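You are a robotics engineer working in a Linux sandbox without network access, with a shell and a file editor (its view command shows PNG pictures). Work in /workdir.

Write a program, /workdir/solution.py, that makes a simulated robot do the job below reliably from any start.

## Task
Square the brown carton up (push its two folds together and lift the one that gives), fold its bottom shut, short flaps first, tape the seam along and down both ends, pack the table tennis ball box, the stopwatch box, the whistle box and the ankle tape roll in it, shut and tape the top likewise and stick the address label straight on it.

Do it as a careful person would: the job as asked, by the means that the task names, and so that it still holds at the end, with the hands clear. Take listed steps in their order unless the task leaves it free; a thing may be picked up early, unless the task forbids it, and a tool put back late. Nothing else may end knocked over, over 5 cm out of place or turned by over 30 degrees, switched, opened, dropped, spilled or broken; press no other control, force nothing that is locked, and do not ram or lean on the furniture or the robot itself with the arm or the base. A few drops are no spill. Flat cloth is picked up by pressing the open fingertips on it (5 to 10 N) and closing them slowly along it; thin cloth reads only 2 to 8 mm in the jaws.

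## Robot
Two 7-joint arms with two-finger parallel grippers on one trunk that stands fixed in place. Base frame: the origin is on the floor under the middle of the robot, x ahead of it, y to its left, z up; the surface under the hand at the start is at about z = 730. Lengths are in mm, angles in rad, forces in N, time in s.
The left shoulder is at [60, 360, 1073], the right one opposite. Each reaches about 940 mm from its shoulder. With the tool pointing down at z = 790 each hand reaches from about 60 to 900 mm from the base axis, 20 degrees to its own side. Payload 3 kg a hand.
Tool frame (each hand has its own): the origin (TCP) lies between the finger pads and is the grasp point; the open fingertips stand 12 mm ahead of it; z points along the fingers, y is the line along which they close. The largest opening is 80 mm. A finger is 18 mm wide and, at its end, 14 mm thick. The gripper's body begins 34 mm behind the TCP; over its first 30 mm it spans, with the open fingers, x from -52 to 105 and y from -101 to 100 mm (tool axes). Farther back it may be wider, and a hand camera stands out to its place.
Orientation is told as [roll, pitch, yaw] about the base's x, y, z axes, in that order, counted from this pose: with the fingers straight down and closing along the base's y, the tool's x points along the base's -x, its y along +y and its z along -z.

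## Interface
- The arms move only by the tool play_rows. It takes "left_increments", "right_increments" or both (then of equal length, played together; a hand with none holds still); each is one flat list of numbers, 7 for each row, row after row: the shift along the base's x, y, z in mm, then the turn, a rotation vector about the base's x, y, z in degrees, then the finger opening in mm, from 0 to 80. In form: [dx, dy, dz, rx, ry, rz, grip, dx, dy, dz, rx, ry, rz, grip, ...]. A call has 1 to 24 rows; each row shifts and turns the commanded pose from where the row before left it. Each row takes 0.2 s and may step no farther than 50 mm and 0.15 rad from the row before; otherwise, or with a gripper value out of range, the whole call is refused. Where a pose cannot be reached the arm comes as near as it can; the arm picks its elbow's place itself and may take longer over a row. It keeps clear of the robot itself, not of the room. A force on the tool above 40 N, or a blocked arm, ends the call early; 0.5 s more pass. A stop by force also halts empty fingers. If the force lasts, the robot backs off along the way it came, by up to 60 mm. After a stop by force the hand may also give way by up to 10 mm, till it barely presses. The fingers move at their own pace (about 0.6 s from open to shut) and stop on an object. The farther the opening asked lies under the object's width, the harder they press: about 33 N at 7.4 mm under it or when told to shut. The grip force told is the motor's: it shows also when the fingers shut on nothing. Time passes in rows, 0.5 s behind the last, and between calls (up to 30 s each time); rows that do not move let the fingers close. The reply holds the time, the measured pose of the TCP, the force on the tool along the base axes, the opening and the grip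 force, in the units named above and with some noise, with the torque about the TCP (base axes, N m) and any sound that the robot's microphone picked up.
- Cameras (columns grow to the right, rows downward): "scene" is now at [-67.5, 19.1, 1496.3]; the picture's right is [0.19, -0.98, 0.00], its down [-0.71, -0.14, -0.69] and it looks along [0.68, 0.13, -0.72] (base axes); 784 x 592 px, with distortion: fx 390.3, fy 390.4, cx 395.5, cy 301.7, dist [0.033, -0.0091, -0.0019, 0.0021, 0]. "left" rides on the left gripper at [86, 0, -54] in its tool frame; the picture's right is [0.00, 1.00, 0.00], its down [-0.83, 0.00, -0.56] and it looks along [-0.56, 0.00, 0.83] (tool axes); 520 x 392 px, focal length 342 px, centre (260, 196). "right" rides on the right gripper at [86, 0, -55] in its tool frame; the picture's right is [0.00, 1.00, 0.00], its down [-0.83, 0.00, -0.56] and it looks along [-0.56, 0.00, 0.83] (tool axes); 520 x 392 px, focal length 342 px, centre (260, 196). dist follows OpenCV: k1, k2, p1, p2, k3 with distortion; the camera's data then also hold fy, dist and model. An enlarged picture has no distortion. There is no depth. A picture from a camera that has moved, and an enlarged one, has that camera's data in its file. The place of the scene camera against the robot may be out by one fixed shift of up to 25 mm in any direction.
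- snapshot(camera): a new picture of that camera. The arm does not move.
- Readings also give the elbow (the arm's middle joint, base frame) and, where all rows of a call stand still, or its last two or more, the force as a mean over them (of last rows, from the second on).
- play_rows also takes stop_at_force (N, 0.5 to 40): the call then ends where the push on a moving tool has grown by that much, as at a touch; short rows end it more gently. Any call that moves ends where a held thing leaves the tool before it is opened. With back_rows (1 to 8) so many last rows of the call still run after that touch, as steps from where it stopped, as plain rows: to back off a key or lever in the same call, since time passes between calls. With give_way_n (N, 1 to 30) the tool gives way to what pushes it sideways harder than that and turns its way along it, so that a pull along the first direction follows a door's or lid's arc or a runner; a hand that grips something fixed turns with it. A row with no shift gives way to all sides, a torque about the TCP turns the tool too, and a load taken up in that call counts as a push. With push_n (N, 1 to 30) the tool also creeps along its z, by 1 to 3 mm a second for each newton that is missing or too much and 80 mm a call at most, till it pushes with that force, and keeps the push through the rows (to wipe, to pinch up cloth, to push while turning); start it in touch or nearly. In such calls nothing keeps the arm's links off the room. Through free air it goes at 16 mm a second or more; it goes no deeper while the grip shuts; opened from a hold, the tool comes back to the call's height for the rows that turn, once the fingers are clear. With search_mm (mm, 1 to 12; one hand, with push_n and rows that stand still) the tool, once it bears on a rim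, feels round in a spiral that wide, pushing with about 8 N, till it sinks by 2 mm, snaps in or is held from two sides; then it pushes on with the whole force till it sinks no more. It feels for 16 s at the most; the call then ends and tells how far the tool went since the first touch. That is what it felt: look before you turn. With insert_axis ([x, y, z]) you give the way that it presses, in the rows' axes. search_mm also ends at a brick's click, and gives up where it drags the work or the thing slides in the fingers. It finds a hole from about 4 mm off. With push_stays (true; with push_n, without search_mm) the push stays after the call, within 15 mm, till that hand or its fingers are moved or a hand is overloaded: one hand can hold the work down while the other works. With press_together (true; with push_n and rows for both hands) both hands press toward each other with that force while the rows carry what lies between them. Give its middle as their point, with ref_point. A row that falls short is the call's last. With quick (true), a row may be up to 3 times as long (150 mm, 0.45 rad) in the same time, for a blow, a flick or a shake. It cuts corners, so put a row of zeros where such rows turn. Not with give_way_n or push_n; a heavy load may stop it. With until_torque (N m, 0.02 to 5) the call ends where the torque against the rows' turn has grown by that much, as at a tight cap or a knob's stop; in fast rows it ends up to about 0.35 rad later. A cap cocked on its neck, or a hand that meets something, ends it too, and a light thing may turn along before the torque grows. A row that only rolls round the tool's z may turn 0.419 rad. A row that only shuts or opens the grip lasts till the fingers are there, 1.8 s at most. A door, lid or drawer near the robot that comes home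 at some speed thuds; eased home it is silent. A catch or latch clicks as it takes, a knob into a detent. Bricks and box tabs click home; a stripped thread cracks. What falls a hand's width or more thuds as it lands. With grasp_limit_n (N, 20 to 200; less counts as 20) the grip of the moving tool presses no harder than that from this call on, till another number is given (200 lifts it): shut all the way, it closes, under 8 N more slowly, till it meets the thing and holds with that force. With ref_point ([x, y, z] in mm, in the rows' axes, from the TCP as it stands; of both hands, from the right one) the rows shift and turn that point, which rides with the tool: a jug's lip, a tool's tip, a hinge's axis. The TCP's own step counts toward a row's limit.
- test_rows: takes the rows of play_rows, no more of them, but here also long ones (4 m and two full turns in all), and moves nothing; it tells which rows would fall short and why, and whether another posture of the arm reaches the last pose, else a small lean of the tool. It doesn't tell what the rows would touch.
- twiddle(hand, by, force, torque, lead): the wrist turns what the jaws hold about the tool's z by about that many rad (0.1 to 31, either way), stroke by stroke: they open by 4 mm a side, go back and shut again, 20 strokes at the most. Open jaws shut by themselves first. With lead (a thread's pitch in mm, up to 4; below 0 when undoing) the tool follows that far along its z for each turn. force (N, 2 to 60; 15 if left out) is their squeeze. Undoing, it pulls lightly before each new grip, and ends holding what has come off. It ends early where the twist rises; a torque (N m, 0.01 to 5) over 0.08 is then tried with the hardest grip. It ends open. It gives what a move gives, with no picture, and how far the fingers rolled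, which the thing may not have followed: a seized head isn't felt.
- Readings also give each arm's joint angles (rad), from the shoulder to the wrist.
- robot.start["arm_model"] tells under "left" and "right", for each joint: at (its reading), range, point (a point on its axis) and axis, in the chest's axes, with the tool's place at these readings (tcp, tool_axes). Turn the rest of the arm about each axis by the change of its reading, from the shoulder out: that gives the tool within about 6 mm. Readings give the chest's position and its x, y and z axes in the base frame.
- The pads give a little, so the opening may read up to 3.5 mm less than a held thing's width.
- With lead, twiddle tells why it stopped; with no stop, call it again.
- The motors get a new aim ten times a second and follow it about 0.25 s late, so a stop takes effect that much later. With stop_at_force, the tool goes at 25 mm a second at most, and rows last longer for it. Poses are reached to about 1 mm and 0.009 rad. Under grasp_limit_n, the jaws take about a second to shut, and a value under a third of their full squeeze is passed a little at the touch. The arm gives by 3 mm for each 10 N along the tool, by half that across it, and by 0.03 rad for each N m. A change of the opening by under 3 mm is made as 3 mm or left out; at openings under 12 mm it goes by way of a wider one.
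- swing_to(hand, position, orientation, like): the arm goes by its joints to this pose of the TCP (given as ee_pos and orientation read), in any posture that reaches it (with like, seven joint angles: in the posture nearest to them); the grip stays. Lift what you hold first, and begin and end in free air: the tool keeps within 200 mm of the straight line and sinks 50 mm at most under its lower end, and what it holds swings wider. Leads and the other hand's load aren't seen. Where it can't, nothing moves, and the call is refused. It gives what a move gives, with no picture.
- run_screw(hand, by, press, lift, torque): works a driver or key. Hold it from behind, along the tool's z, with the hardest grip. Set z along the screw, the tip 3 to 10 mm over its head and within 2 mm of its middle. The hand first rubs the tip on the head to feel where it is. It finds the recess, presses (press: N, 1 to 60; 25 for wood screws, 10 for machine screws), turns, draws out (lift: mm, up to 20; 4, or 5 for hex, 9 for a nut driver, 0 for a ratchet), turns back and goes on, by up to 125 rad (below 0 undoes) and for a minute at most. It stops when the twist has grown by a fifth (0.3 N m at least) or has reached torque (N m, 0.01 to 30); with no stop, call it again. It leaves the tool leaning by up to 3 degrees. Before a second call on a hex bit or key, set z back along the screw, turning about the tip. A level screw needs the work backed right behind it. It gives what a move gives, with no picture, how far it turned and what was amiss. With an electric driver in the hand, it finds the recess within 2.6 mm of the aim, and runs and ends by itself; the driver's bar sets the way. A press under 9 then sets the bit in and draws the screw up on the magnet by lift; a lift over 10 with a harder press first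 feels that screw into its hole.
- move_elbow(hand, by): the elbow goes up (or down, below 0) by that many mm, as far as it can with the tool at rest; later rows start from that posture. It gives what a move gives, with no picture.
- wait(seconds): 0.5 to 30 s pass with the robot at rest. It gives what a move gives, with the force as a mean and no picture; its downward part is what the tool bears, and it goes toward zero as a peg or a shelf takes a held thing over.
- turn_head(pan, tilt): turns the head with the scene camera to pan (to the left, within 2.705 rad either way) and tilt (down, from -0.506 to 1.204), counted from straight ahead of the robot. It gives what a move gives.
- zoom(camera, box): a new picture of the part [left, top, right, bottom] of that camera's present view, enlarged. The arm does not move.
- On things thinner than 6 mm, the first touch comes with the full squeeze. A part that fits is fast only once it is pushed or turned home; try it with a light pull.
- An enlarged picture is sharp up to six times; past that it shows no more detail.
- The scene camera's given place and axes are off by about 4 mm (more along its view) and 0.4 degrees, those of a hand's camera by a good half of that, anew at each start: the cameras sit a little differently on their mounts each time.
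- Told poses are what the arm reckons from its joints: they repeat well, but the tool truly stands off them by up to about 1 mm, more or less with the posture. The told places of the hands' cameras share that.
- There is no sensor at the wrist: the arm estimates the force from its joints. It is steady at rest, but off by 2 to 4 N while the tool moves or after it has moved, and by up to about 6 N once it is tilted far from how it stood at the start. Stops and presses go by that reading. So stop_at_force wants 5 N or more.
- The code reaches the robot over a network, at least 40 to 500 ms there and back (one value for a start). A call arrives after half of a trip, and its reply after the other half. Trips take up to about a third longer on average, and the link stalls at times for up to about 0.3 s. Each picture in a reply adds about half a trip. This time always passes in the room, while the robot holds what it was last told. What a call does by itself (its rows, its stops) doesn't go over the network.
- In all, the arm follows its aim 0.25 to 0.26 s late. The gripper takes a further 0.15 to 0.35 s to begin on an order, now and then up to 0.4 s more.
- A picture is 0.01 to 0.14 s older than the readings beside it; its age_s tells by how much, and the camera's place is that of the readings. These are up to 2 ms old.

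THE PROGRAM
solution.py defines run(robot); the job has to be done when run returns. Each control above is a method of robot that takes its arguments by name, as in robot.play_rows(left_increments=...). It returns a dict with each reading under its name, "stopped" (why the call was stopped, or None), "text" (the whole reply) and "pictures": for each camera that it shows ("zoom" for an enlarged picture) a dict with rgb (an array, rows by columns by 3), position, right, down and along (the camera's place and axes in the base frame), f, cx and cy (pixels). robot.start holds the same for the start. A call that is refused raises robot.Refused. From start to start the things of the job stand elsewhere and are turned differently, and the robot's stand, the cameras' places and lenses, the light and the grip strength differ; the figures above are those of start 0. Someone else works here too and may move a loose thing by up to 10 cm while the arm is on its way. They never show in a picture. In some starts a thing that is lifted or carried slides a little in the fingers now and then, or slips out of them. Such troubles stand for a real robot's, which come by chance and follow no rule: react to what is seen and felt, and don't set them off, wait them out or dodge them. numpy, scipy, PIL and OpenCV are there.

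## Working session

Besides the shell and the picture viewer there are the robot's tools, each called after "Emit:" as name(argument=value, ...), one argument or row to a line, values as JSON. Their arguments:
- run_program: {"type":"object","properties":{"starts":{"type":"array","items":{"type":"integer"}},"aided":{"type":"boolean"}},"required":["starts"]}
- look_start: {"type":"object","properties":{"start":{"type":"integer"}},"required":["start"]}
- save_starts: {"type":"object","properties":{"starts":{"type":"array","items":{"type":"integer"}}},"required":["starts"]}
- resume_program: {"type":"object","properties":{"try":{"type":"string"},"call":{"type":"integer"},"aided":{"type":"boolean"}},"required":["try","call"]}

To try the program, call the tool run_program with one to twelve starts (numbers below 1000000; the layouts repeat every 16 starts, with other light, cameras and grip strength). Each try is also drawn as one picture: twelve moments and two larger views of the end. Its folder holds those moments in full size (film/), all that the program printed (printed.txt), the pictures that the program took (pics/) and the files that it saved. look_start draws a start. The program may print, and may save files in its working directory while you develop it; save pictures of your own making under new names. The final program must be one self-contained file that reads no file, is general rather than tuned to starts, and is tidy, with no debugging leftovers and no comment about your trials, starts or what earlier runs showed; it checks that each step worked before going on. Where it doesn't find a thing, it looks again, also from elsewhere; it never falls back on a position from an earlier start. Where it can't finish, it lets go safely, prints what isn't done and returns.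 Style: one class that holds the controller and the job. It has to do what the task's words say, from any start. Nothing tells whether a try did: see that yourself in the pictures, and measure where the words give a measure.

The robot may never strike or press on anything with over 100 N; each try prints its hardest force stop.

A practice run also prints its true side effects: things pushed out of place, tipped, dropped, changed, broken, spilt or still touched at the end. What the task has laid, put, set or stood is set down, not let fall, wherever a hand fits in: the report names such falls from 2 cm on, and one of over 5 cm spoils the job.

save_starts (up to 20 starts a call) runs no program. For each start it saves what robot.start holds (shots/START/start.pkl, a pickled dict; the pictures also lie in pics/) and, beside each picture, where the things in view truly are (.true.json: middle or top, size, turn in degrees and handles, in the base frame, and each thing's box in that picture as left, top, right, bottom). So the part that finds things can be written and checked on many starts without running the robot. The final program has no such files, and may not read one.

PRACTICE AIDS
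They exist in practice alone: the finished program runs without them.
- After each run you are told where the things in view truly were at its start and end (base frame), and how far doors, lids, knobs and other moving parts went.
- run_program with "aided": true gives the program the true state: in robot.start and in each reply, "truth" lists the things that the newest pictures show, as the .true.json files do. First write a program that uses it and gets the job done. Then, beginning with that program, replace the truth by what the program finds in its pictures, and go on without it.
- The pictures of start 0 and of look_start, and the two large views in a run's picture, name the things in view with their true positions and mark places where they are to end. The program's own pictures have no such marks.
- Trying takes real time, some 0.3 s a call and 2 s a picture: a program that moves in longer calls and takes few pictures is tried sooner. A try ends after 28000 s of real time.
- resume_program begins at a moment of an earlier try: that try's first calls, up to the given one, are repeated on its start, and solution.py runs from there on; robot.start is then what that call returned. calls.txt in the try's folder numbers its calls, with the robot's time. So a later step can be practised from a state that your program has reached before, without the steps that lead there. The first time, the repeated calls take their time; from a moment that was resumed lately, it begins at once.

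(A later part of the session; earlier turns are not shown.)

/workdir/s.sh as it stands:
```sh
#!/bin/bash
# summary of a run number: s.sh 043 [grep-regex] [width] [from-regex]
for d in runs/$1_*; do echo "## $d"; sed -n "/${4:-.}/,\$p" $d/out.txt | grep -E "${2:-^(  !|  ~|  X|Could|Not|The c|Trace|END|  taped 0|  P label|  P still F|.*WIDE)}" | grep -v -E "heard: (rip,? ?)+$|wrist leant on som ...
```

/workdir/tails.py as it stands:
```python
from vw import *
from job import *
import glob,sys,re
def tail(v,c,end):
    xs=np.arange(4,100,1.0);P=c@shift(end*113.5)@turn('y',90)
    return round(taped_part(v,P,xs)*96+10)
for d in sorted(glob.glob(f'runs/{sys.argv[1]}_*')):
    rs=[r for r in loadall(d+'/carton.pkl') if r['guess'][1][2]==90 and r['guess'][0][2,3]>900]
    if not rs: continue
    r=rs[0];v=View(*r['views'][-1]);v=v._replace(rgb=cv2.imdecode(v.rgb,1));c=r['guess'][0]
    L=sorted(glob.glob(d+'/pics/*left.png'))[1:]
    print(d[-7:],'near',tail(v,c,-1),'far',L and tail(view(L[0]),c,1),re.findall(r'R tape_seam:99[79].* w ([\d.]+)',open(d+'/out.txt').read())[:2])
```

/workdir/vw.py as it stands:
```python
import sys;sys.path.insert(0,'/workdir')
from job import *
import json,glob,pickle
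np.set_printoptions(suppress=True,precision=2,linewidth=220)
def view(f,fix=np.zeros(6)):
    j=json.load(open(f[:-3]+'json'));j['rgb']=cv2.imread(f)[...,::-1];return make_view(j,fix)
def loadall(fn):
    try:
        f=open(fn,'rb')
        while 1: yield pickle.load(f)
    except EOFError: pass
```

```bash
cd /workdir && sed -n 900,1345p job.py
```

```text
        raise Trouble("the carton does not stay where it is put")

    # Folding

    def fold_short_flaps(self):
        """Stroke each short flap in by its edge, well past level, since it springs back by half."""
        def edge(end, angle, radius=80, press=0.0, beyond=0):
            spot = shift(end * (110 - radius * sin(angle) - beyond), -12, radius * cos(angle) - press)
            return self.carton @ spot @ turn("x", 15) @ upright(90) @ shift(9, 0, -12), 0

        self.find_carton((0, 1), 12 * (self.flaps[0] == 0))
        for index, end in enumerate((-1, 1)):
            if self.flaps[index] > 52:
                continue
            first = max(int(self.flaps[index]), 0)
            self.move(right=[edge(end, 0, 150), edge(end, first, 90)])
            self.move(right=[edge(end, angle, 80, 3 - angle / 20) for angle in range(first, 91, 5)]
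                      + [edge(end, angle, 67, -1.5, 13) for angle in range(95, 126, 5)], speed=10)
            self.flaps[index] = 62
            self.move(right=[edge(end, angle, 67, -1.5, 13) for angle in (120, 110, 100)]
                      + [edge(end, 90, 85, -20), edge(end, 90, 100, -130)], speed=20)
            self.move(right=shift(0, -90, 20) @ self.aim["right"])
            self.find_carton([index], 6)
            if self.flaps[index] < 50:
                raise Trouble("a short flap did not stay folded")

    def fold_long_flaps(self):
        """Fold the left long flap in while the right hand holds the short ones down, then the right long flap."""
        def holder(x, y, z):
            return self.carton @ shift(x, y, z) @ turn("x", 20) @ upright(90) @ shift(9, 0, -12)

        def left_edge(angle, press):
            spot = shift(-92, 81.5 - 80 * sin(angle), 4 + 80 * cos(angle) - press)
            return self.carton @ spot @ turn("x", -22) @ turn("y", -22) @ upright(90) @ shift(0, -40, -12), 80

        def right_edge(angle, press):
            return self.carton @ shift(0, 80 * sin(angle) - 81.5, 16 + 80 * cos(angle) - press) @ upright(-90), 0

        def stroke(edge, first, last):
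            return [edge(angle, 3 - angle / 20) for angle in range(first, last + 1, 5)]

        def release(edge):
            return [edge(angle, -3) for angle in range(80, 30, -10)] + [edge(30, -70)]

        self.find_carton((2, 3))
        if self.flaps[2] < 32:
            first = max(self.flaps[2], 0)
            self.move(right=[(holder(0, -15, 140), 80), holder(0, -15, 70)], hold=1)
            self.move(right=holder(0, -15, 0), speed=10)
            self.move(left=[left_edge(first, -60), left_edge(first, -6)])
            self.move(left=stroke(left_edge, first, 50), speed=10)
            self.move(right=[holder(10, -25, 130), (holder(40, -130, 160), 0)], speed=20)
            self.move(left=stroke(left_edge, 55, 90), speed=10)
            self.flaps[2] = 44
            self.move(left=release(left_edge), speed=20)
            self.home()
            self.find_carton([2])
        if self.flaps[3] < 32:
            first = max(self.flaps[3], 0)
            self.move(right=[right_edge(first, -50), right_edge(first, -6)])
            self.move(right=stroke(right_edge, first, 90), speed=10)
            self.flaps[3] = 44
            self.move(right=release(right_edge), speed=20)
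            self.home()
            self.find_carton([3])
        if min(self.flaps[2:]) < 32:
            raise Trouble("a long flap did not stay folded")

    # Taping

    def take_gun(self):
        for _ in range(3):
            gun = self.find_gun()
            grasp = gun_grasp(gun)
            self.set_grip("right", 46)
            self.swing("right", shift(z=60) @ grasp)
            view = self.wrist_view("right")
            handle = top_view(view, colour_mask(view, "red"), gun @ shift(z=14), range(0, 56, 4), (-2, 0, 2))
            if handle.mean() > 0.5 and not self.move(right=grasp, speed=5, stop_at_force=12):
                self.set_grip("right", 0, grasp_limit_n=200)
                if 18 < self.width("right") < 26:
                    self.taken_from["right"] = gun_grasp(self.first_place["tape gun"])
                else:
                    self.set_grip("right", 46)
            self.move(right=shift(z=70) @ grasp, speed=10)
            self.swing("right", HOME["right"])
            if "right" in self.taken_from:
                return
        raise Trouble("the tape gun could not be taken")

    def hold_long_flaps(self):
        """Press both long flaps down at the near end, one finger on each, following their arcs."""
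        def fingers(angle, press):
            spot = shift(-62, 0, 4 + 66 * cos(angle) + 3.5 * sin(angle) - press)
            opening = 2 * (80 - 66 * sin(angle) + 3.5 * cos(angle)) / cos(27)
            return self.carton @ spot @ turn("z", -27) @ turn("y", -25) @ DOWN @ shift(-9, 0, -12), min(opening, 80)

        self.move(left=[fingers(40, -60), fingers(40, -14)], hold=1)
        self.move(left=[fingers(angle, (angle - 40) / 10) for angle in np.linspace(40, 90, 17)] + [fingers(90, 10)],
                  speed=10)

    def roller_at(self, x, z, slope):
        """The pose of the right hand with the gun's roller here and its handle rising by the slope."""
        return gun_grasp(self.carton @ shift(x, 0, z) @ turn("y", slope) @ turn("x", 90) @ shift(-234, 34))

    def roll(self, path, speed=8):
        self.move(right=[self.roller_at(*spot) for spot in path], speed=speed)

    def start_tape(self):
        """Press the roller on the far wall till the tape is heard to take hold; returns the x that was needed."""
        for x in range(121, 104, -2):
            self.roll([(x, -40, 84)], 4)
            if self.heard("rip"):
                return x
        raise Trouble("the tape does not take hold")

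    def tape_seam(self):
        """Roll one strip up the far wall, along the seam and down the near wall, and cut it on the gun's blade."""
        def steady(x, y, z):
            return self.carton @ shift(x, y, z) @ turn("x", -30) @ upright(90) @ shift(-9, 0, -12), 70

        if min(self.flaps) == 90 and self.taped():
            return
        self.take_gun()
        self.find_carton()
        self.hold_long_flaps()
        waiting = self.roller_at(145, 40, 80)
        self.move(right=[shift(-50, -235, 0) @ waiting, waiting])
        self.roll([(138, -40, 84), (130, -40, 84)], 15)
        x = self.start_tape()
        self.roll([(x - 2, -40, 84), (x - 4, -20, 81), (x - 7, 6, 76), (104, 15.5, 78), (50, 15.5, 80)])
        self.move(left=[self.aim["left"] @ shift(z=-40), steady(-70, 120, 80), steady(0, 60, 35), steady(0, 58, 16)])
        self.move(left=steady(0, 58, -4), speed=3)
        self.roll([(-85, 15.5, 80)])
        self.flaps = [90, 90, 90, 90]
        self.roll([*np.linspace((-85, 15.5, 80), (-105, 16.5, 52), 6), (-114, 15, 50), (-123, 10, 48), (-127, 2, 46),
                   (-125, -4, 41), (-120, -5, 34), (-119, -5, 27), (-118, -5, 20), (-114.5, -25, 20)], 14)
        self.roll(np.linspace((-116.5, -28, 26), (-118.5, -34, 51), 7), 10)
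        self.roll([(-150, -38, 51), (-180, 50, 80)], 20)
        self.put_gun_back()
        self.move(left=[steady(0, 58, 30), steady(0, 150, 120)])
        self.home()
        if not self.taped():
            raise Trouble("the tape does not cover the seam and both ends")

    def taped(self):
        """Whether the tape covers the seam and both ends; the far one shows only to a hand's camera."""
        view = self.find_carton()
        self.move(left=[self.carton @ shift(60, 60, 130) @ upright(80), self.carton @ shift(90, 0, 45) @ upright(0)])
        far_view = self.wrist_view("left")
        self.home()
        parts = [taped_part(view, self.carton @ shift(z=6), np.arange(-104, 105, 4.0))] + [
            taped_part(seen, self.carton @ shift(end * 113.5) @ turn("y", 90), np.arange(4, 27, 2.0))
            for seen, end in ((view, -1), (far_view, 1))]
        return min(parts) > 0.8

    # Turning over

    @staticmethod
    def wall_hold(carton, part, squeeze, rise=None):
        """The hands pressing on the long walls of the upturned carton, this part of the way through a half turn."""
        angle = 180 * part
        height = CREASE_UPTURNED - 47 + (CREASE_UPRIGHT + 2 - CREASE_UPTURNED) * part
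        if rise is None:
            clear = TABLE + 12 + 160 * sin(angle) + max(131 * cos(angle), -54.5 * cos(angle))
            rise = max(clear - height, 10)
        middle = placed(*carton[:2, 3], height + rise, yaw_of(carton)) @ turn("y", angle)
        pitch = 24 * part - 12
        edge = 8 * np.clip(pitch / 3, -1, 1)
        return [(middle @ shift(0, side * (83.5 - squeeze), -30 - edge) @ turn("x", -side * (90 + pitch))
                 @ upright(side * 90) @ shift(-edge, 0, -11.5), 70) for side in SIDES]

    def turn_over(self):
        """Stand the carton on its taped bottom."""
        self.find_carton()
        hold = partial(self.wall_hold, self.carton)
        self.move_both([[self.carton @ shift(0, side * 230, 120) @ upright(side * 90) for side in SIDES]])
        self.carry([([hold(0, -30, 120), hold(0, -12, 70), hold(0, -12, 0)], 30),
                    ([hold(0, 5.5, 0), hold(0, 5.5, 12)], 6),
                    ([hold(part, 5.5) for part in np.linspace(0, 1, 24)], 25),
                    ([hold(1, 5.5, 0)], 6)])
        self.carton = shift(z=CREASE_UPRIGHT - CREASE_UPTURNED) @ self.carton
        self.flaps = [0, 0, 0, 0]
        self.move_both([hold(1, -12, 0)], speed=8)
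        self.move_both([hold(1, -20, 40), hold(1, -60, 230)])
        self.home()

    # Packing

    def neighbours(self, good):
        """Points on all that stands up round a good, the open carton too."""
        points = np.concatenate([self.obstacle_points(without=good.name)] + [
            block_points(self.carton @ pose, size) for pose, size in carton_blocks(self.flaps, 90)])
        return points[points[:, 2] > BOARD]

    @staticmethod
    def plan_grasp(good, pose, points, anywhere=False, leans=(0, -5, 5, -10, 10, 15, 20)):
        """The grasp from above that keeps the hand clearest of the points, as (room, pose, opening).

        Unless it may be anywhere on the good, it is one with which the good fits into the carton.
        """
        azimuths, half = [(yaw_of(pose) - 40) % 180 + 40], good.size[0] / 2
        offsets = [offset for offset in range(-55, 56, 5)
                   if abs(offset) <= half - 12 and (anywhere or abs(offset + 10) + half < 66)]
        if good.colour == "white":
            azimuths, offsets = range(70, 191, 15), [0]
        tilts = (15, -5, -25) if anywhere else (15,)
        choices = []
        for azimuth, offset, lean, tilt, play in itertools.product(azimuths, offsets, leans, tilts, (26, 20, 14)):
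            top = placed(*pose[:3, 3], azimuth - 90) @ shift(0, offset, good.size[2] / 2 - 3)
            grasp = top @ turn("y", lean) @ turn("x", tilt) @ upright(90), good.size[1] + play
            room = min(hand_clearance(points, *grasp), 7)
            cramp = max(WRIST_RADIUS - np.linalg.norm(apply(grasp[0], (0, 0, -210))[:2] - LEFT_SHOULDER), 0)
            worth = room + 0.1 * (play - abs(lean)) + 0.01 * (tilt - abs(offset)) - 0.015 * cramp ** 2
            choices.append((worth, (room, *grasp)))
        return max(choices, key=lambda choice: choice[0])[1]

    def grasp(self, good, pose, anywhere, sure):
        """Close the left hand on a good; unless its pose is sure, look first. Returns whether the hand holds it."""
        _, grasp, opening = self.plan_grasp(good, pose, self.neighbours(good), anywhere)
        self.move(left=(shift(z=190) @ grasp, opening))
        self.move(left=shift(z=32) @ grasp, speed=15)
        if sure or seen_off(self.wrist_view("left"), good, pose) < 12:
            self.move(left=grasp, speed=4, stop_at_force=9)
        if apart(self.aim["left"], grasp) < 6:
            self.set_grip("left", 0, grasp_limit_n=20)
            if abs(self.width("left") - good.size[1] + 1) < 4.5:
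                self.taken_from["left"] = grasp
                self.lifted.add(good.name)
                return True
            self.set_grip("left", opening)
        return False

    def free_place(self, good, pose):
        """A place on the board, where a good stood at first, with room round the good for the fingers."""
        points = self.neighbours(good)
        places = [placed(*self.first_place[other.name][:2, 3], BOARD + good.size[2] / 2, yaw_of(pose)) @ shift(x, y)
                  for other in GOODS for x in np.linspace(-0.45, 0.45, 9) * good.size[0] for y in range(-12, 13, 6)]

        def worth(place):
            room = block_clearance(points, place, good.size)
            if room > 0:
                room = min(room, self.plan_grasp(good, place, points, leans=[0])[0])
            return room - 0.01 * apart(place, pose)

        return max(places, key=worth)

    def take(self, good):
        """Lift a good; one that is hemmed in is first set down at a free place. Returns the good as it is held."""
        last = np.eye(4)
        for attempt in range(6):
            for other in GOODS[GOODS.index(good) + 1:]:
                with suppress(Unseen):
                    self.find_good(other)
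            lying, pose = self.find_good(good)
            hemmed_in = self.plan_grasp(lying, pose, self.neighbours(good))[0] < 4.5 and attempt % 3 < 2
            if self.grasp(lying, pose, anywhere=hemmed_in, sure=apart(pose, last) < 4):
                self.move(left=shift(z=45) @ self.aim["left"], speed=10)
                if not hemmed_in:
                    self.move(left=shift(z=990 - self.aim["left"][2, 3]) @ self.aim["left"])
                    return lying
                self.taken_from["left"] = self.free_place(lying, pose) @ np.linalg.inv(pose) @ self.taken_from["left"]
                self.put_good_back()
            self.home("left")
            last = pose
        raise Trouble(f"the {good.name} could not be taken")

    def inside(self, z, lean=0, x=0, y=-8, tilt=15):
        """A pose of the left hand in the carton's opening, with its body along the seam."""
        spot = shift(x - 69 * sin(lean), y, z - CREASE_UPRIGHT)
        return self.carton @ spot @ turn("y", lean) @ turn("x", tilt) @ upright(90)

    def way_in(self):
        """The way that takes black box, camera and wrist past the edges of the long flaps, one after the other."""
        return [self.inside(z, y=y, tilt=tilt) for z, y, tilt in (
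            (975, -6, 10), (880, -6, 10), (846, -12, 10), (838, -19, 10), (828, -19, 10), (820, -11, 10))]

    def pack(self, good):
        try:
            good = self.take(good)
        except Unseen:
            if good.name not in self.lifted:
                raise
        else:
            self.set_down(good)
        for _ in range(3):
            x = self.packed_at(good)
            if not good.shove or abs(x) - good.size[1] / 2 > 44:
                break
            self.home()
            self.find_carton()
            self.move(left=(self.way_in()[0], 0))
            self.enter()
            self.shove(good)
            self.move(left=self.way_in()[::-1], speed=20)
        self.home()

    def enter(self):
        if self.move(left=self.way_in()[1:], speed=5, stop_at_force=14):
            raise Trouble("the hand does not get past the flaps")

    def set_down(self, good):
        self.find_carton()
        side = -np.sign(good.lean) if good.shove else 0
        self.move(left=self.way_in()[0])
        self.enter()
        lowering = [self.inside(808, y=-11, tilt=12), self.inside(good.height + 10, good.lean, 3 * side),
                    self.inside(good.height, good.lean, 3 * side)]
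        self.move(left=lowering, speed=5, stop_at_force=14)
        height = self.aim["left"][2, 3]
        if height > good.height + 25:
            self.move(left=self.way_in()[::-1], speed=15)
            raise Trouble(f"the {good.name} did not get down into the carton")
        self.set_grip("left", good.size[1] + 20)
        del self.taken_from["left"], self.obstacles[good.name]
        self.move(left=[self.inside(height + 12, good.lean, -side), self.inside(height + 25, good.lean / 2)], speed=10)
        if good.shove:
            self.shove(good)
        self.move(left=self.way_in()[::-1], speed=20)

    def shove(self, good):
        """Push a good toward the end of the carton by opening the fingers beside it."""
        first, last, low = good.shove
        self.move(left=(self.inside(good.height + 25, first), 0), speed=15, hold=3)
        if not self.move(left=self.inside(low, first), speed=5, stop_at_force=12):
            pose = self.inside(low, last, -3 * np.sign(good.lean))
            self.move(left=[(pose, opening) for opening in (0, *range(20, 81, 10))], speed=7, hold=1)

    def packed_at(self, good):
        """Look down into the carton and tell how far along the seam the good lies."""
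        self.move(left=(self.way_in()[0], 80))
        view = self.wrist_view("left")
        mask = colour_mask(view if good.colour == "white" else without_glare(view), good.colour)
        xs = np.arange(-110, 111, 2.0)
        rows, _ = np.nonzero(top_view(view, mask, self.carton @ shift(z=-55), xs, np.arange(-80, 81, 2.0)))
        if len(rows) < 100:
            raise Unseen(f"the {good.name} is not to be seen in the carton")
        return np.percentile(xs[rows], (5, 95)).mean()

    # Labelling

    @staticmethod
    def label_pinch(tip, pitch, opening, finger):
        """The left hand with the tip of its upper (1) or lower (-1) finger here, swung aside to spare the wrist."""
        return (tip @ turn("y", pitch - 90) @ upright(90) @ turn("y", 25) @ shift(0, -finger * opening / 2, -12),
                opening)

    def fit_label(self, pose, reach, swing):
        view = self.look(pose[:3, 3], 150)
        return fit_pose(view, edge_maps(view), partial(box_lines, LABEL_SIZE), pose, reach, swing)

    def take_label(self):
        """Pinch the label's free end, which stands out from the feeder, and peel it off."""
        label = self.find_label()
        end = label @ shift(-57)

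        def tips(*spots):
            return [self.label_pinch(end @ shift(x, 0, z), 40, opening, 1) for x, z, opening in spots]

        self.move(left=[self.label_pinch(placed(*apply(end, (-40, 0, 110)), 30), 50, 24, 1), *tips((-20, 60, 24))])
        if self.move(left=tips((-15, 40, 24), (-5, 6, 24), (14, 6, 24), (14, 3, 24)), speed=5, stop_at_force=14):
            raise Trouble("something stands in the way to the label")
        self.move(left=tips((14, 3, 20), (14, 3, 16), (14, 3, 12), (15, 5, 8), (16, 9, 4), (17, 12, 0)), hold=2,
                  grasp_limit_n=20)
        self.taken_from["left"] = self.aim["left"]
        self.move(left=tips((18, 18, 0), (21, 35, 0), (28, 55, 0), (40, 80, 0), (45, 120, 0)), speed=6)
        self.move(left=self.label_pinch(placed(*apply(end, (20, -20, 170)), 20), 45, 0, 1))
        if self.fit_label(label, 3, 2).score > 0.7:
            raise Trouble("the label stayed on the feeder")

    def lay_label(self):
        """Lay the label along the left long flap; the right hand pins its far end while the left comes off the glue."""
        self.find_carton()
        self.take_label()
        spot = self.carton @ shift(*LABEL_SPOT)

        def tip(x, z, opening=0):
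            return self.label_pinch(spot @ shift(x - 61, 0, z), 52, opening, -1)

        def pin(x, y, z):
            return spot @ shift(x, y, z) @ turn("z", 20) @ turn("x", 40) @ upright(90) @ shift(9, 47, -12), 80

        self.move(left=[tip(55, 130), tip(55, 90)], speed=25)
        self.move(left=[tip(42, 70), tip(30, 50), tip(22, 30), tip(19, 22)], speed=6)
        self.move(right=[pin(50, -150, 90), pin(45, -30, 22)], speed=25)
        self.move(right=[pin(40, -12, 6), pin(40, -12, -4)], speed=3, hold=1)
        self.move(left=[tip(19, 22, opening) for opening in (4, 8, 12, 16)], hold=2)
        del self.taken_from["left"]
        self.move(left=[tip(5, 20, 16), tip(-15, 20, 16), tip(-40, 30, 16)], speed=5)
        self.move(right=[pin(42, -16, 12), pin(50, -150, 90)], speed=25)
        self.home("right")
        self.move(left=tip(-40, 100, 16))

    def press_label(self):
        """Press the label on from end to end and see that it lies straight."""
        spot = self.carton @ shift(*LABEL_SPOT)
        self.move(left=(spot @ shift(z=70) @ upright(90), 0))
        for x in (38, 0, -38):
            self.move(left=[spot @ shift(x, 0, z) @ upright(90) for z in (30, 20)], speed=15)
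            self.move(left=spot @ shift(x, 0, 7) @ upright(90), speed=3, hold=1)
            self.move(left=spot @ shift(x, 0, 30) @ upright(90))
        self.home()
        self.find_carton()
        fit = self.fit_label(self.carton @ shift(*LABEL_SPOT), 25, 15)
        if fit.score < 0.5 or abs(yaw_of(fit.pose) - yaw_of(self.carton)) > 5:
            raise Trouble("the label is not to be seen straight on the carton")

    # The job

    def work(self):
        steps = [("look the table over", self.survey), ("square the carton up", self.square_up)]
        for end in ("bottom", "top"):
            steps += [(f"set the carton straight for its {end}", self.bring_to_site),
                      (f"fold the short {end} flaps", self.fold_short_flaps),
                      (f"fold the long {end} flaps", self.fold_long_flaps), (f"tape the {end}", self.tape_seam)]
            if end == "bottom":
                steps += [("turn the carton over", self.turn_over)]
                steps += [(f"pack the {good.name}", partial(self.pack, good)) for good in GOODS]
        steps += [("lay the label on", self.lay_label), ("press the label down", self.press_label)]
        for number, (name, step) in enumerate(steps):
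            if not any(self.attempt(name, step) for _ in range(4)):
                print("Not done:", ", ".join(name for name, _ in steps[number:]))
                return
        print("The carton is packed, taped and labelled.")

    def attempt(self, name, step):
        try:
            step()
            return True
        except (Trouble, self.robot.Refused) as trouble:
            print(f"Could not {name}: {trouble}")
        for _ in range(2):
            try:
                self.let_go()
                break
            except (Trouble, self.robot.Refused) as trouble:
                print(f"Could not take the hands away: {trouble}")
        return False


def run(robot):
    Packer(robot).work()
```

```bash
cd /workdir && python3 - <<'E'
s=open('s.sh').read()
s=s.replace('''sed -E "s|; cp (now lies|is now).*||; s|changed by as much as was asked|touch|"''','''sed -E "s#; cp (now lies|is now).*##; s#changed by as much as was asked#touch#"''')
open('s.sh','w').write(s)
E
./s.sh 067 | head -90; python3 tails.py 067
```

```text
## runs/067_start38
! c131 heard: snap
~ c237 whistle box moved (-3,0,1) t 1
! c351 heard: snap
~ c382 address label moved (0,-1,22) t 38
P label 0.85 (-1.0,36.8,-0.1)
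The carton is packed, taped and labelled.
END t754.5 real930
## runs/067_start40
! c141 heard: snap
~ c216 stopwatch box moved (52,30,0) t 0
~ c217 stopwatch box moved (11,6,0) t 0
P still False 50.7
~ c236 stopwatch box moved (-2,18,1) t 0
! c236 stopped in row 7 (left hand): touch
~ c237 whistle box moved (-6,0,0) t 0
! c388 heard: snap
~ c417 address label moved (4,0,12) t 0
P label 0.86 (-3.1,38.1,0.0)
The carton is packed, taped and labelled.
END t858.8 real1049
## runs/067_start41
! c129 heard: snap
~ c180 table tennis ball box moved (7,42,1) t 0
! c267 the left wrist leant on something, up to 12 N
! c268 the left wrist leant on something, up to 10 N
! c372 heard: snap
~ c400 address label moved (1,1,23) t 38
P label 0.86 (-0.5,38.5,0.0)
The carton is packed, taped and labelled.
END t799.3 real975
## runs/067_start42
! c135 heard: snap
~ c175 table tennis ball box moved (-28,-12,0) t 0
P still False 22.8
! c248 stopped in row 9 (left hand): touch
~ c249 whistle box moved (0,-4,1) t 3
! c365 heard: snap
~ c392 address label moved (6,2,10) t 0
P label 0.86 (1.5,38.0,0.1)
The carton is packed, taped and labelled.
END t787.6 real969
## runs/067_start43
! c131 heard: snap
~ c135 red tape gun moved (3,0,2) t 1
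~ c173 table tennis ball box moved (-12,28,0) t 0
P still False 22.4
! c259 the left wrist leant on something, up to 10 N
! c260 the left wrist leant on something, up to 10 N
! c367 heard: snap, rip
! c368 heard: snap
~ c398 address label moved (3,-1,11) t 0
P label 0.86 (-4.6,35.8,-0.2)
The carton is packed, taped and labelled.
END t793.7 real1012
## runs/067_start44
! c130 heard: snap
~ c180 table tennis ball box moved (1,-42,0) t 0
! c266 the left wrist leant on something, up to 13 N
! c267 the left wrist leant on something, up to 13 N
! c268 the left wrist leant on something, up to 11 N
! c372 heard: snap
~ c400 address label moved (4,-1,12) t 0
P label 0.85 (-7.3,37.6,0.0)
The carton is packed, taped and labelled.
END t782.7 real977
## runs/067_start45
! c128 heard: snap
! c242 the left wrist leant on something, up to 10 N
! c243 the left wrist leant on something, up to 12 N
! c244 the left wrist leant on something, up to 11 N
! c347 heard: snap
~ c375 address label moved (7,-2,11) t 0
! c379 left hand out of reach, approached as far as the arm can: row 13 (row 13: the arm would meet the other arm; short by 22.0 mm and 0.017 rad)
X move:511 < move:1391 < lay_label:1282
Could not lay the label on: a pose is out of reach
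~ c383 address label moved (-2,1,13) t 24
~ c384 address label moved (1,-1,-12) t 0
! c384 stopped in row 7 (left hand): touch
~ c385 address label moved (-4,1,-4) t 7
~ c386 address label moved (0,0,-8) t 0
~ c396 address label moved (4,-1,12) t 0
! c400 left hand out of reach, approached as far as the arm can: row 13 (row 13: the arm would meet the other arm; short by 24.0 mm and 0.017 rad)
X move:511 < move:1391 < lay_label:1282
Could not lay the label on: a pose is out of reach
~ c404 address label moved (-1,1,12) t 24
~ c405 address label moved (2,0,-11) t 0
! c405 stopped in row 7 (left hand): touch
~ c406 address label moved (-4,1,-5) t 7
~ c407 address label moved (0,0,-8) t 0
start38 near 61 far 69 []
start40 near 63 far 63 []
start41 near 63 far 71 []
start42 near 66 far 49 []
start43 near 65 far 53 []
start44 near 61 far 72 []
start45 near 64 far 54 []
start46 near 63 far 59 []
```

```bash
cd /workdir && ./s.sh 067 | sed -n '/start46/,$p' | head -70; cat dev.py | head -150
```

```text
## runs/067_start46
! c131 heard: snap
~ c171 table tennis ball box moved (-29,20,0) t 0
P still False 26.9
~ c198 table tennis ball box moved (0,-20,1) t 0
~ c218 table tennis ball box moved (0,-6,0) t 0
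! c284 the left wrist leant on something, up to 10 N
! c285 the left wrist leant on something, up to 12 N
! c286 the left wrist leant on something, up to 11 N
! c391 heard: snap, rip
! c392 heard: snap
~ c419 address label moved (7,2,10) t 0
~ c420 address label moved (2,0,9) t 17
! c420 stopped in row 5 (left hand): the held thing left the tool
X move:511 < move:1391 < take_label:1265 < lay_label:1273
Could not lay the label on: stopped in row 5 (left hand): the held thing left the tool; the commanded pose is now the measured one
~ c423 address label moved (-5,-2,-4) t 7
X find_label:685 < take_label:1253 < lay_label:1273
Could not lay the label on: the address label is not to be seen
X find_label:685 < take_label:1253 < lay_label:1273
Could not lay the label on: the address label is not to be seen
X find_label:685 < take_label:1253 < lay_label:1273
Could not lay the label on: the address label is not to be seen
Not done: lay the label on, press the label down
END t749.3 real913
## runs/067_start47
~ c46 table tennis ball box moved (-1,22,0) t 0
~ c46 stopwatch box moved (-1,22,0) t 0
~ c46 whistle box moved (-1,21,0) t 0
~ c46 ankle tape roll moved (-1,21,0) t 0
~ c48 red tape gun moved (4,-15,0) t 0
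~ c48 tape gun board moved (5,-14,0) t 0
~ c50 gear board moved (-1,22,0) t 0
~ c78 table tennis ball box moved (4,-13,0) t 0
~ c78 stopwatch box moved (3,-12,0) t 0
~ c78 whistle box moved (4,-12,0) t 0
~ c78 ankle tape roll moved (4,-11,0) t 0
~ c78 gear board moved (4,-12,0) t 0
~ c79 table tennis ball box moved (2,-22,0) t 0
~ c79 stopwatch box moved (1,-19,0) t 0
~ c79 whistle box moved (6,-18,0) t 0
~ c79 ankle tape roll moved (5,-15,0) t 0
~ c79 gear board moved (3,-19,0) t 0
P carton c94 s0.21 (702,-137,86) err (-111.1,-265.9,-3.4) shear 8.7/-89.6 [0, 0, 0, 0] WIDE
X square_up:873
Could not square the carton up: the carton is not to be seen standing as it should
~ c102 table tennis ball box moved (-1,8,0) t 0
~ c102 stopwatch box moved (0,6,0) t 0
~ c102 whistle box moved (-4,5,0) t 0
~ c102 ankle tape roll moved (-3,2,0) t 0
~ c106 gear board moved (-2,6,0) t 0
! c110 stopped in row 16 (left hand): passed its limit at 64 N (the readings are from after the stop)
! c111 stopped in row 2 (left hand): passed its limit at 61 N (the readings are from after the stop)
X move:511 < move:1391 < move_both:543 < carry:551 < square_up:861
Could not square the carton up: stopped in row 2 (left hand): the force on the tool passed its limit at 61 N (the readings are from after the stop); t
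! c122 stopped in row 16 (left hand): passed its limit at 66 N (the readings are from after the stop)
X move:511 < move:1391 < move_both:543 < carry:551 < square_up:861
Could not square the carton up: stopped in row 2 (left hand): the force on the tool passed its limit at 65 N (the readings are from after the stop); t
X move:511 < move:1391 < move_both:543 < carry:551 < square_up:861
Could not square the carton up: stopped in row 2 (left hand): the force on the tool passed its limit at 59 N (the readings are from after the stop); t
Not done: square the carton up, set the carton straight for its bottom, fold the short bottom flaps, fold the long bottom flaps, tape the bottom, turn
END t252.0 real280


# ---------------- development only ----------------
import pickle, traceback, time, sys, os, glob
np.set_printoptions(suppress=True, linewidth=200)
def print(*a): open('out.txt','a').write(' '.join(map(str,a))+'\n')
_fit_pose=fit_pose;LAST={}
def fit_pose(*a,**k):
    LAST['prev']=LAST.get('fit');LAST['fit']=_fit_pose(*a,**k);return LAST['fit']
_taped=taped_part
def taped_part(*a):
    r=_taped(*a);print('  taped',round(r,2));return r
_off=seen_off
def seen_off(*a):
    r=_off(*a);print('  P still',r<12,round(r,1));return r
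class Stop(Exception): pass
class Spy:
    def __init__(s,r):
        s.r=r;s.start=r.start;s.Refused=r.Refused;s.T={};s.at={};s.home={};s.now={};s.n=0;s.t=r.start.get('t');s.note(r.start)
    def note(s,x):
        if x.get('truth'):
            s.now={t['name']:t for t in x['truth']};s.T.update(s.now)
            for n,t in s.now.items():
                if 'carton' in n or 'plug' in n or 'lead' in n: continue
                c=np.array(t['centre']);o=s.at.setdefault(n,c);h=s.home.setdefault(n,c)
                if np.abs(c-o).max()>2.5 and not('red tape' in n and max(c[2],o[2])>775) and np.abs(o-h).max()<110 and abs(c[2]-h[2])<25 and np.abs(c-h).max()<130: print(f'  ~ c{s.n}',n,'moved',f0(c-o),'t',t.get('tilt'));s.at[n]=c
        s.t=x.get('t',s.t)
    def __getattr__(s,name):
        def call(**k):
            s.n+=1;x=getattr(s.r,name)(**k);s.note(x)
            extra=[l for l in x['text'].split('\n') if not l.startswith(('t:','left_','right_','chest','head','left joints','right joints','truth','stops so far','hardest press'))]
            if extra and name not in('zoom','snapshot','move_elbow'): print(f'  ! c{s.n}',' | '.join(extra).replace('the force on the tool ','').replace('the commanded pose','cp')[:170])
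            return x
        return call
def f1(v): return '('+','.join(f'{x:.1f}' for x in v)+')'
def f0(v): return '('+','.join(f'{x:.0f}' for x in v)+')'
def err(P,T,sym=360):
    D=np.linalg.inv(T)@P;return f1([D[0,3],D[1,3],(yaw_of(D)+sym/2)%sym-sym/2])
def true_carton(T):
    t=T.get('brown carton')
    if not t: return None
    yaw=(t['yaw']+45)%180-45;P=placed(*t['centre'],yaw);o=T.get('brown carton back wall');sh=0
    if o:
        d=local(P,o['centre']);sh=np.degrees(np.arctan(d[0]/d[1]));return P@shift(d[0]/2,d[1]/2,47),sh
    return P@shift(0,-81.75,47),None
class Dev(Packer):
    def move(s,left=None,right=None,**k):
        f=sys._getframe(1)
        while f.f_code.co_name in('move_both','roll','set_grip','carry'): f=f.f_back
        try: return Packer.move(s,left,right,**k)
        finally:
            for h,p in zip(HANDS,(left,right)):
                if p is None: continue
                T=s.tool(h);x=''
                if h=='right' and h in s.taken_from: x='Tq'+str(s.state['right_torque'])
                print(f'    {h[0].upper()} {f.f_code.co_name}:{f.f_lineno} c{s.robot.n}',f0(T[:3,3]),'e',f1((T-s.aim[h])[:3,3]),'F',f0(s.state[h+'_force']),'w',s.width(h),'ey',round(s.state[h+'_elbow'][1]),'q',f1(s.state[h+'_joint angles']),x)
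            pickle.dump((s.robot.n,{k:getattr(s,k) for k in('aim','grip','carton','flaps','taken_from')}),open('aims.pkl','ab'))
            if f.f_code.co_name in WATCH: s.peek()
    def peek(s,half=300):
        if s.scene is None: return
        s.look(s.carton[:3,3] if s.carton is not None else (560,0,780),half)
        if 'pack' in (s.cur or ''): a=s.robot.now;s.wrist_view('left');s.robot.now={**a,**s.robot.now}
        s.truth()
        g=s.robot.now.get('red tape gun')
        if g and 'right' in s.taken_from: G=s.tool('right')@np.linalg.inv(gun_grasp(np.eye(4)));print('  G gun in hand',f0(local(G,g['handles'][0])),f0(local(G,g['centre'])-(93,17,0)),'ff',s.state['right_finger_force'])
    def truth(s):
        T=s.robot.now;o=[];c=true_carton(T)
        for n,t in sorted(T.items()):
            if 'now' in t and ('flap' in n and 2.5<abs(t['now']) and abs(t['now']-90)>.9 or 'left wall' in n and abs(t['now']-90)>1.5): o.append(''.join(w[0] for w in n.split()[2:])+f"={t['now']:.0f}")
            elif c and n in [g.name for g in GOODS]+['address label'] and np.abs(local(c[0],t['centre'])[:2]).max()<125: o.append(f"{n[:4]}{f0([*local(c[0],t['centre'])[:2],t['foot_top_z'][0]])}y{(t['yaw']-yaw_of(c[0]))%180-90:.0f}t{t['tilt']}")
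        print('  T',c and f0([*c[0][:3,3],yaw_of(c[0])]),'t',T.get('brown carton',{}).get('tilt'),*o)
    def find(s,name,*a,**k):
        P=None
        try:
            F=Packer.find(s,name,*a,**k);P=F.pose;return F
        finally:
            T=s.robot.T;e=''
            try:
                if name=='flat carton': e=err(P,placed(*T['brown carton left wall']['centre'][:2],730,T['brown carton inside']['yaw'])@shift(110))
                elif name=='tape gun': t=T['red tape gun'];e=err(P@shift(50),placed(*t['handles'][0],t['yaw'])@shift(50))
                else: t=T[name];e=err(P,placed(*t['centre'],t['yaw']+90*('label' in name)),180)+f" z{t['foot_top_z'][0]} t{t['tilt']}"
            except Exception: pass
            print('  P',name,None if P is None else f0([*P[:2,3],yaw_of(P)]),f"s{LAST['fit'].score:.2f}",'err',e)
    def packed_at(s,g):
        r=Packer.packed_at(s,g);print('  P packed',r);s.truth();return r
    def press_label(s):
        try: Packer.press_label(s)
        finally: print('  P label',round(LAST['fit'].score,2),err(LAST['fit'].pose,s.carton));s.truth()
    def find_carton(s,*a,**k):
        g=(s.carton,list(s.flaps));s.keep=[]
        try: return Packer.find_carton(s,*a,**k)
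        finally:
            c=true_carton(s.robot.now);f=LAST['fit']
            print(f'  P carton c{s.robot.n} s{f.score:.2f}',f0([*f.pose[:2,3],yaw_of(f.pose)]),'err',c and err(f.pose,c[0],180),f'shear {f.shear:.1f}/{c and c[1] and round(c[1],1)}',s.flaps,'WIDE'*(len(s.keep)>1));s.truth()
            pickle.dump(dict(guess=g,args=(a,k),views=[tuple(v._replace(rgb=cv2.imencode('.png',v.rgb)[1])) for v in s.keep],truth=s.robot.now,n=s.robot.n),open('carton.pkl','ab'));s.keep=[]
    def look(s,*a,**k):
        v=Packer.look(s,*a,**k);s.keep=getattr(s,'keep',[])[-3:]+[v];return v
    def roomiest(s,places,pairs_at,*a):
        P=Packer.roomiest(s,places,pairs_at,*a);pts=s.obstacle_points()
        print('  PLAN',f0([*P[:2,3],yaw_of(P)]),'front',s.front,'room',[f0([hand_clearance(pts,*w) for w in pair]) for pair in pairs_at(P)]);return P
    def key(s): return np.r_[s.state['left_ee_pos'],s.state['right_ee_pos'],s.state['t']]
    def attempt(s,name,step):
        if s.skip and name!=s.skip or ONLY and not any(k in name for k in ONLY): return True
        s.skip=None
        if UNTIL and UNTIL in name: raise Stop
        if s.robot.n and s.cur!=name:
            s.state=s.robot.wait(seconds=.5)
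            pickle.dump((s.key(),name,s.robot.n,{k:(tuple(v) if k=='overview' else v) for k,v in vars(s).items() if k not in('robot','state','keep','skip','cur')}),open('stage.pkl','ab'))
        s.cur=name
        print(f'== {name} c{s.robot.n} t{s.robot.t} real{time.time()-T0:.0f}')
        def wrapped():
            try: step()
            except Exception:
                print('  X',' < '.join(f'{f.name}:{f.lineno}' for f in traceback.extract_tb(sys.exc_info()[2])[1:-2][::-1]));s.peek(420);raise
        ok=Packer.attempt(s,name,wrapped)
        s.fails+=not ok
        if s.fails>FAILS: raise Stop
        return ok
def loadall(fn):
    try:
        f=open(fn,'rb')
        while 1: yield pickle.load(f)
    except Exception: pass
def run(robot):
    global T0;T0=time.time()
    d=Dev(Spy(robot));d.skip=d.cur=None;d.fails=0
    if AT:
        _,d.cur,_,st=[x for x in loadall(f'/workdir/runs/{AT[0]}/stage.pkl') if x[2]<=AT[1]][-1];vars(d).update(st);d.robot.n=AT[1];d.fails=0
        d.aim={h:d.tool(h) for h in HANDS}
        for n,v in loadall(f'/workdir/runs/{AT[0]}/aims.pkl'):
            if AT[1]-2<=n<=AT[1]: vars(d).update(v)
        d.overview=d.overview and View(*d.overview)
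    elif robot.start['t']>1:
        best=(3,)
        for fn in sorted(glob.glob('/workdir/runs/*/stage.pkl')):
            f=open(fn,'rb')
            try:
                while 1:
                    x=pickle.load(f);e=np.abs(x[0]-d.key()).max()
                    if e<best[0]: best=(e,x)
            except Exception: pass
        _,d.skip,d.robot.n,st=best[1];vars(d).update(st);d.cur=d.skip;d.fails=0
        d.overview=d.overview and View(*d.overview)
    try: main(d)
    except Stop: print('STOP')
    except Exception: print(traceback.format_exc()[-700:])
    print(f'END t{d.robot.t} real{time.time()-T0:.0f}')
def main(d): d.work()
AT=None;WATCH=();ONLY=();UNTIL=None;FAILS=9
```

```bash
cd /workdir && sed -n '/== lay the label/,$p' runs/067_start45/out.txt | head -24 | cut -c1-190; echo; sed -n '/== lay the label/,$p' runs/067_start46/out.txt | head -24 | cut -c1-190; ls runs/067_start46 runs/067_start46/film; ls runs/067_start46/pics | tail -14
```

```text
== lay the label on c367 t681.8 real816
  P carton c368 s0.51 (582,-84,21) err (0.0,-0.6,0.5) shear 0.0/-0.2 [90, 90, 90, 90] 
  T (582,-83,829,21) t 90 ankl(0,-10,761)y24t0 stop(82,-10,737)y2t0 tabl(-88,-4,737)y-1t0 whis(-4,-25,733)y-1t0
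  P address label (745,232,-14) s0.84 err (-0.2,1.0,-0.4) z804.0 t0
    L take_label:1259 c373 (654,250,863) e (-0.2,-0.4,-0.2) F (-0,-2,0) w 23.9 ey 344 q (-0.0,0.4,0.2,2.2,-2.2,0.6,0.6) 
    L take_label:1260 c374 (686,241,806) e (-0.3,-0.4,0.1) F (-2,-2,2) w 23.9 ey 341 q (-0.0,0.6,0.2,2.0,-2.3,0.6,0.7) 
  ~ c375 address label moved (7,-2,11) t 0
    L take_label:1262 c375 (698,239,828) e (0.6,-0.2,4.5) F (-2,-2,10) w 1.0 ey 341 q (-0.0,0.6,0.2,2.0,-2.2,0.6,0.6) 
    L take_label:1265 c376 (724,233,932) e (-0.0,0.6,0.0) F (-2,-2,-0) w 0.5 ey 344 q (-0.0,0.4,0.2,2.0,-2.0,0.5,0.3) 
    L take_label:1266 c377 (698,215,982) e (-0.3,0.7,-0.2) F (-1,-0,-0) w 0.5 ey 312 q (0.1,0.4,0.3,1.9,-1.2,1.1,0.1) 
  ! c379 left hand out of reach, approached as far as the arm can: row 13 (row 13: the arm would meet the other arm; short by 22.0 mm and 0.017 rad)
    L lay_label:1282 c379 (568,-38,974) e (0.0,0.0,0.0) F (-0,0,1) w 0.5 ey 217 q (0.5,0.6,0.5,1.6,-1.0,1.5,0.2) 
  X move:511 < move:1391 < lay_label:1282
  T (582,-83,829,21) t 90 addr(36,51,876)y0t60 ankl(0,-10,761)y24t0 stop(82,-10,737)y2t0 tabl(-88,-4,737)y-1t0 whis(-4,-25,733)y-1t0
Could not lay the label on: a pose is out of reach
    R let_go:620 c381 (451,-330,1080) e (0.8,-0.3,0.1) F (0,1,-0) w 46.0 ey -343 q (-0.1,-0.5,0.1,2.5,0.1,1.1,0.0) 
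    L put_good_back:602 c382 (697,240,1044) e (-0.4,0.7,-0.1) F (-2,-3,0) w 0.5 ey 346 q (-0.0,0.2,0.2,2.1,-1.6,0.4,-0.0) 
  ~ c383 address label moved (-2,1,13) t 24
    L lay_down:594 c383 (698,240,854) e (0.7,0.4,0.0) F (-1,-2,1) w 0.5 ey 345 q (-0.0,0.5,0.3,2.0,-2.2,0.6,0.5) 
  ~ c384 address label moved (1,-1,-12) t 0
  ! c384 stopped in row 7 (left hand): changed by as much as was asked; cp now lies on the row's line, as far along as the tool got
    L lay_down:595 c384 (697,239,832) e (0.0,0.0,0.0) F (0,-1,1) w 0.5 ey 345 q (-0.0,0.6,0.3,2.0,-2.2,0.6,0.6) 
  ~ c385 address label moved (-4,1,-4) t 7
    L lay_down:596 c385 (697,239,832) e (0.0,0.0,0.1) F (0,-1,0) w 24.4 ey 345 q (-0.0,0.6,0.3,2.0,-2.2,0.6,0.6) 

== lay the label on c412 t718.6 real858
  P carton c413 s0.51 (582,-27,21) err (0.1,-0.8,0.6) shear 0.0/0.0 [90, 90, 90, 90] 
  T (582,-26,829,20) t 90 ankl(2,-9,762)y-72t0 stop(84,-10,737)y1t0 tabl(-87,-1,737)y0t0 whis(0,3,734)y0t0
  P address label (770,298,24) s0.86 err (-0.3,0.7,-0.2) z804.0 t0
    L take_label:1259 c417 (688,255,862) e (0.2,-0.4,-0.5) F (-2,-5,1) w 24.1 ey 309 q (0.1,0.6,0.2,1.9,-1.5,1.0,0.5) 
    L take_label:1260 c418 (719,269,806) e (0.1,0.2,-0.2) F (-2,-5,1) w 24.1 ey 307 q (0.1,0.8,0.2,1.8,-1.5,1.0,0.5) 
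  ~ c419 address label moved (7,2,10) t 0
    L take_label:1262 c419 (728,273,825) e (-0.7,-0.6,0.6) F (-5,-6,2) w 3.2 ey 310 q (0.1,0.7,0.2,1.8,-1.5,1.0,0.4) 
  ~ c420 address label moved (2,0,9) t 17
  ! c420 stopped in row 5 (left hand): the held thing left the tool; cp is now the measured one
    L take_label:1265 c420 (732,275,843) e (0.0,0.0,0.0) F (-2,-4,-1) w 0.4 ey 313 q (0.1,0.7,0.2,1.8,-1.5,1.0,0.4) 
  X move:511 < move:1391 < take_label:1265 < lay_label:1273
  T (582,-26,829,20) t 90 ankl(2,-9,762)y-72t0 stop(84,-10,737)y1t0 tabl(-87,-2,737)y0t0 whis(0,3,734)y0t0
Could not lay the label on: stopped in row 5 (left hand): the held thing left the tool; the commanded pose is now the measured one
    R let_go:620 c422 (450,-330,1080) e (0.0,0.5,-0.4) F (2,-1,-1) w 46.1 ey -342 q (-0.1,-0.5,0.1,2.5,0.1,1.1,0.0) 
  ~ c423 address label moved (-5,-2,-4) t 7
    L let_go:620 c423 (732,275,843) e (0.1,0.2,0.1) F (-1,-3,-0) w 20.5 ey 313 q (0.1,0.7,0.2,1.8,-1.5,1.0,0.4) 
    L home:571 c424 (732,275,1050) e (0.3,0.5,-0.2) F (-1,-3,2) w 20.5 ey 325 q (0.1,0.3,0.2,1.8,-1.2,1.1,0.1) 
== lay the label on c425 t738.5 real883
  P carton c426 s0.51 (582,-27,21) err (0.1,-0.8,0.6) shear 0.0/0.0 [90, 90, 90, 90] 
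  T (582,-26,829,20) t 90 ankl(2,-9,762)y-72t0 stop(84,-10,737)y1t0 tabl(-87,-1,737)y0t0 whis(0,3,734)y0t0
  P address label None s0.24 err 
  X find_label:685 < take_label:1253 < lay_label:1273
  T (582,-26,829,20) t 90 ankl(2,-9,762)y-72t0 stop(84,-10,737)y1t0 tabl(-87,-1,737)y0t0 whis(0,3,734)y0t0
runs/067_start46:
aims.pkl
calls.txt
carton.pkl
film
film.png
out.txt
pics
printed.txt
solution.py
stage.pkl

runs/067_start46/film:
00_0s.png
01_33s.png
02_58s.png
03_96s.png
04_125s.png
05_182s.png
06_235s.png
07_329s.png
08_412s.png
09_571s.png
10_674s.png
11_749s.png
488_zoom.json
488_zoom.png
491_zoom.json
491_zoom.png
492_zoom.json
492_zoom.png
493_zoom.json
493_zoom.png
494_zoom.json
494_zoom.png
495_zoom.json
495_zoom.png
496_zoom.json
496_zoom.png
```

```bash
cd /workdir && sed -n '/== square/,/c103/p' runs/067_start47/out.txt | grep -v ' home:' | grep -v "drag:" | sed -E 's/ ey -?[0-9]+ q \([^)]*\)//; s/^ +//' | head -60 | cut -c1-170
```

```text
== square the carton up c31 t39.0 real47
PLAN (420,-6,-90) front 256.0 room ['(-4,-3)', '(1,47)']
P flat carton (459,-24,-90) s0.48 err (0.4,0.6,-0.3)
P flat carton (421,-6,-90) s0.47 err (-1.0,0.2,-0.4)
~ c46 table tennis ball box moved (-1,22,0) t 0
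~ c46 stopwatch box moved (-1,22,0) t 0
~ c46 whistle box moved (-1,21,0) t 0
~ c46 ankle tape roll moved (-1,21,0) t 0
~ c48 red tape gun moved (4,-15,0) t 0
~ c48 tape gun board moved (5,-14,0) t 0
~ c50 gear board moved (-1,22,0) t 0
P tape gun (374,-332,1) s0.72 err (-2.7,0.5,0.2)
P table tennis ball box (465,310,90) s0.75 err (-1.5,1.1,-0.3) z740.0 t0
P stopwatch box (385,266,90) s0.70 err (-1.7,0.6,-0.2) z740.0 t0
P whistle box (390,376,90) s0.72 err (-2.9,0.8,-0.2) z740.0 t0
P ankle tape roll (315,346,0) s0.73 err (-2.7,0.3,-90.0) z740.0 t0
P address label (610,296,15) s0.82 err (1.9,0.7,-0.0) z804.0 t0
PLAN (556,-20,27) front 256.0 room ['(45,29)', '(78,63)', '(94,73)', '(75,60)', '(96,57)', '(88,50)', '(38,41)']
PLAN (444,-10,-90) front 256.0 room ['(5,8)', '(6,37)']
P flat carton (422,-7,-90) s0.46 err (-0.7,-0.3,-0.2)
P flat carton (443,-10,-90) s0.45 err (-0.3,0.2,-0.1)
PLAN (556,-22,0) front 256.0 room ['(89,70)', '(30,33)', '(28,17)', '(20,16)']
L square_up:861 c77 (424,196,759) e (0.6,-0.0,0.5) F (0,0,-0) w 25.9 
R square_up:861 c77 (422,-216,764) e (-1.3,0.3,-0.5) F (-2,1,0) w 25.9 
~ c78 table tennis ball box moved (4,-13,0) t 0
~ c78 stopwatch box moved (3,-12,0) t 0
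~ c78 whistle box moved (4,-12,0) t 0
~ c78 ankle tape roll moved (4,-11,0) t 0
~ c78 gear board moved (4,-12,0) t 0
L square_up:861 c78 (427,185,754) e (3.1,6.7,9.2) F (0,19,23) w 25.9 
R square_up:861 c78 (422,-197,770) e (-1.0,0.4,-0.4) F (-1,-1,0) w 25.9 
~ c79 table tennis ball box moved (2,-22,0) t 0
~ c79 stopwatch box moved (1,-19,0) t 0
~ c79 whistle box moved (6,-18,0) t 0
~ c79 ankle tape roll moved (5,-15,0) t 0
~ c79 gear board moved (3,-19,0) t 0
L square_up:861 c79 (424,160,756) e (0.4,0.7,0.1) F (1,2,-1) w 25.9 
R square_up:861 c79 (422,-182,856) e (-0.6,-0.1,-0.6) F (-2,1,1) w 25.9 
L square_up:861 c80 (423,152,773) e (-0.2,0.0,0.6) F (2,-0,0) w 25.9 
R square_up:861 c80 (423,-174,869) e (-0.2,-0.5,-0.3) F (-2,1,1) w 25.9 
L square_up:861 c83 (424,142,793) e (0.4,0.7,0.6) F (2,0,-1) w 25.9 
R square_up:861 c83 (422,-162,878) e (-0.9,-0.6,-0.5) F (-0,1,-0) w 25.9 
L square_up:861 c84 (423,132,808) e (-0.2,0.7,-0.4) F (1,-1,0) w 25.9 
R square_up:861 c84 (422,-151,885) e (-0.8,-0.3,-1.3) F (-1,0,1) w 25.9 
L square_up:861 c85 (424,110,843) e (0.1,0.3,0.4) F (2,1,-0) w 25.9 
R square_up:861 c85 (423,-129,889) e (-0.1,0.0,-0.4) F (-1,1,1) w 25.9 
L square_up:861 c86 (423,79,890) e (-0.0,0.7,-0.2) F (1,-1,-1) w 25.9 
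R square_up:861 c86 (423,-95,884) e (-0.4,-0.1,-1.3) F (-2,2,2) w 25.9 
L square_up:861 c87 (547,65,882) e (-0.1,0.3,0.7) F (2,0,3) w 25.9 
R square_up:861 c87 (548,-107,880) e (-1.0,0.1,-0.8) F (-1,0,4) w 25.9 
L square_up:869 c88 (547,153,908) e (0.5,-0.2,0.1) F (3,-1,0) w 25.9 
R square_up:869 c88 (551,-196,907) e (-1.5,0.0,-1.2) F (-2,2,1) w 25.9 
L square_up:870 c89 (547,169,1059) e (0.3,0.4,0.3) F (2,1,-0) w 25.9 
R square_up:870 c89 (552,-211,1057) e (-0.8,0.2,-1.3) F (-2,1,0) w 25.9 
P carton c94 s0.21 (702,-137,86) err (-111.1,-265.9,-3.4) shear 8.7/-89.6 [0, 0, 0, 0] WIDE
T (438,-21,779,89) t 0
X square_up:873
T (438,-21,779,89) t 0
Could not square the carton up: the carton is not to be seen standing as it should
R let_go:620 c96 (450,-330,1080) e (0.2,0.4,0.2) F (0,2,-0) w 25.9 
```

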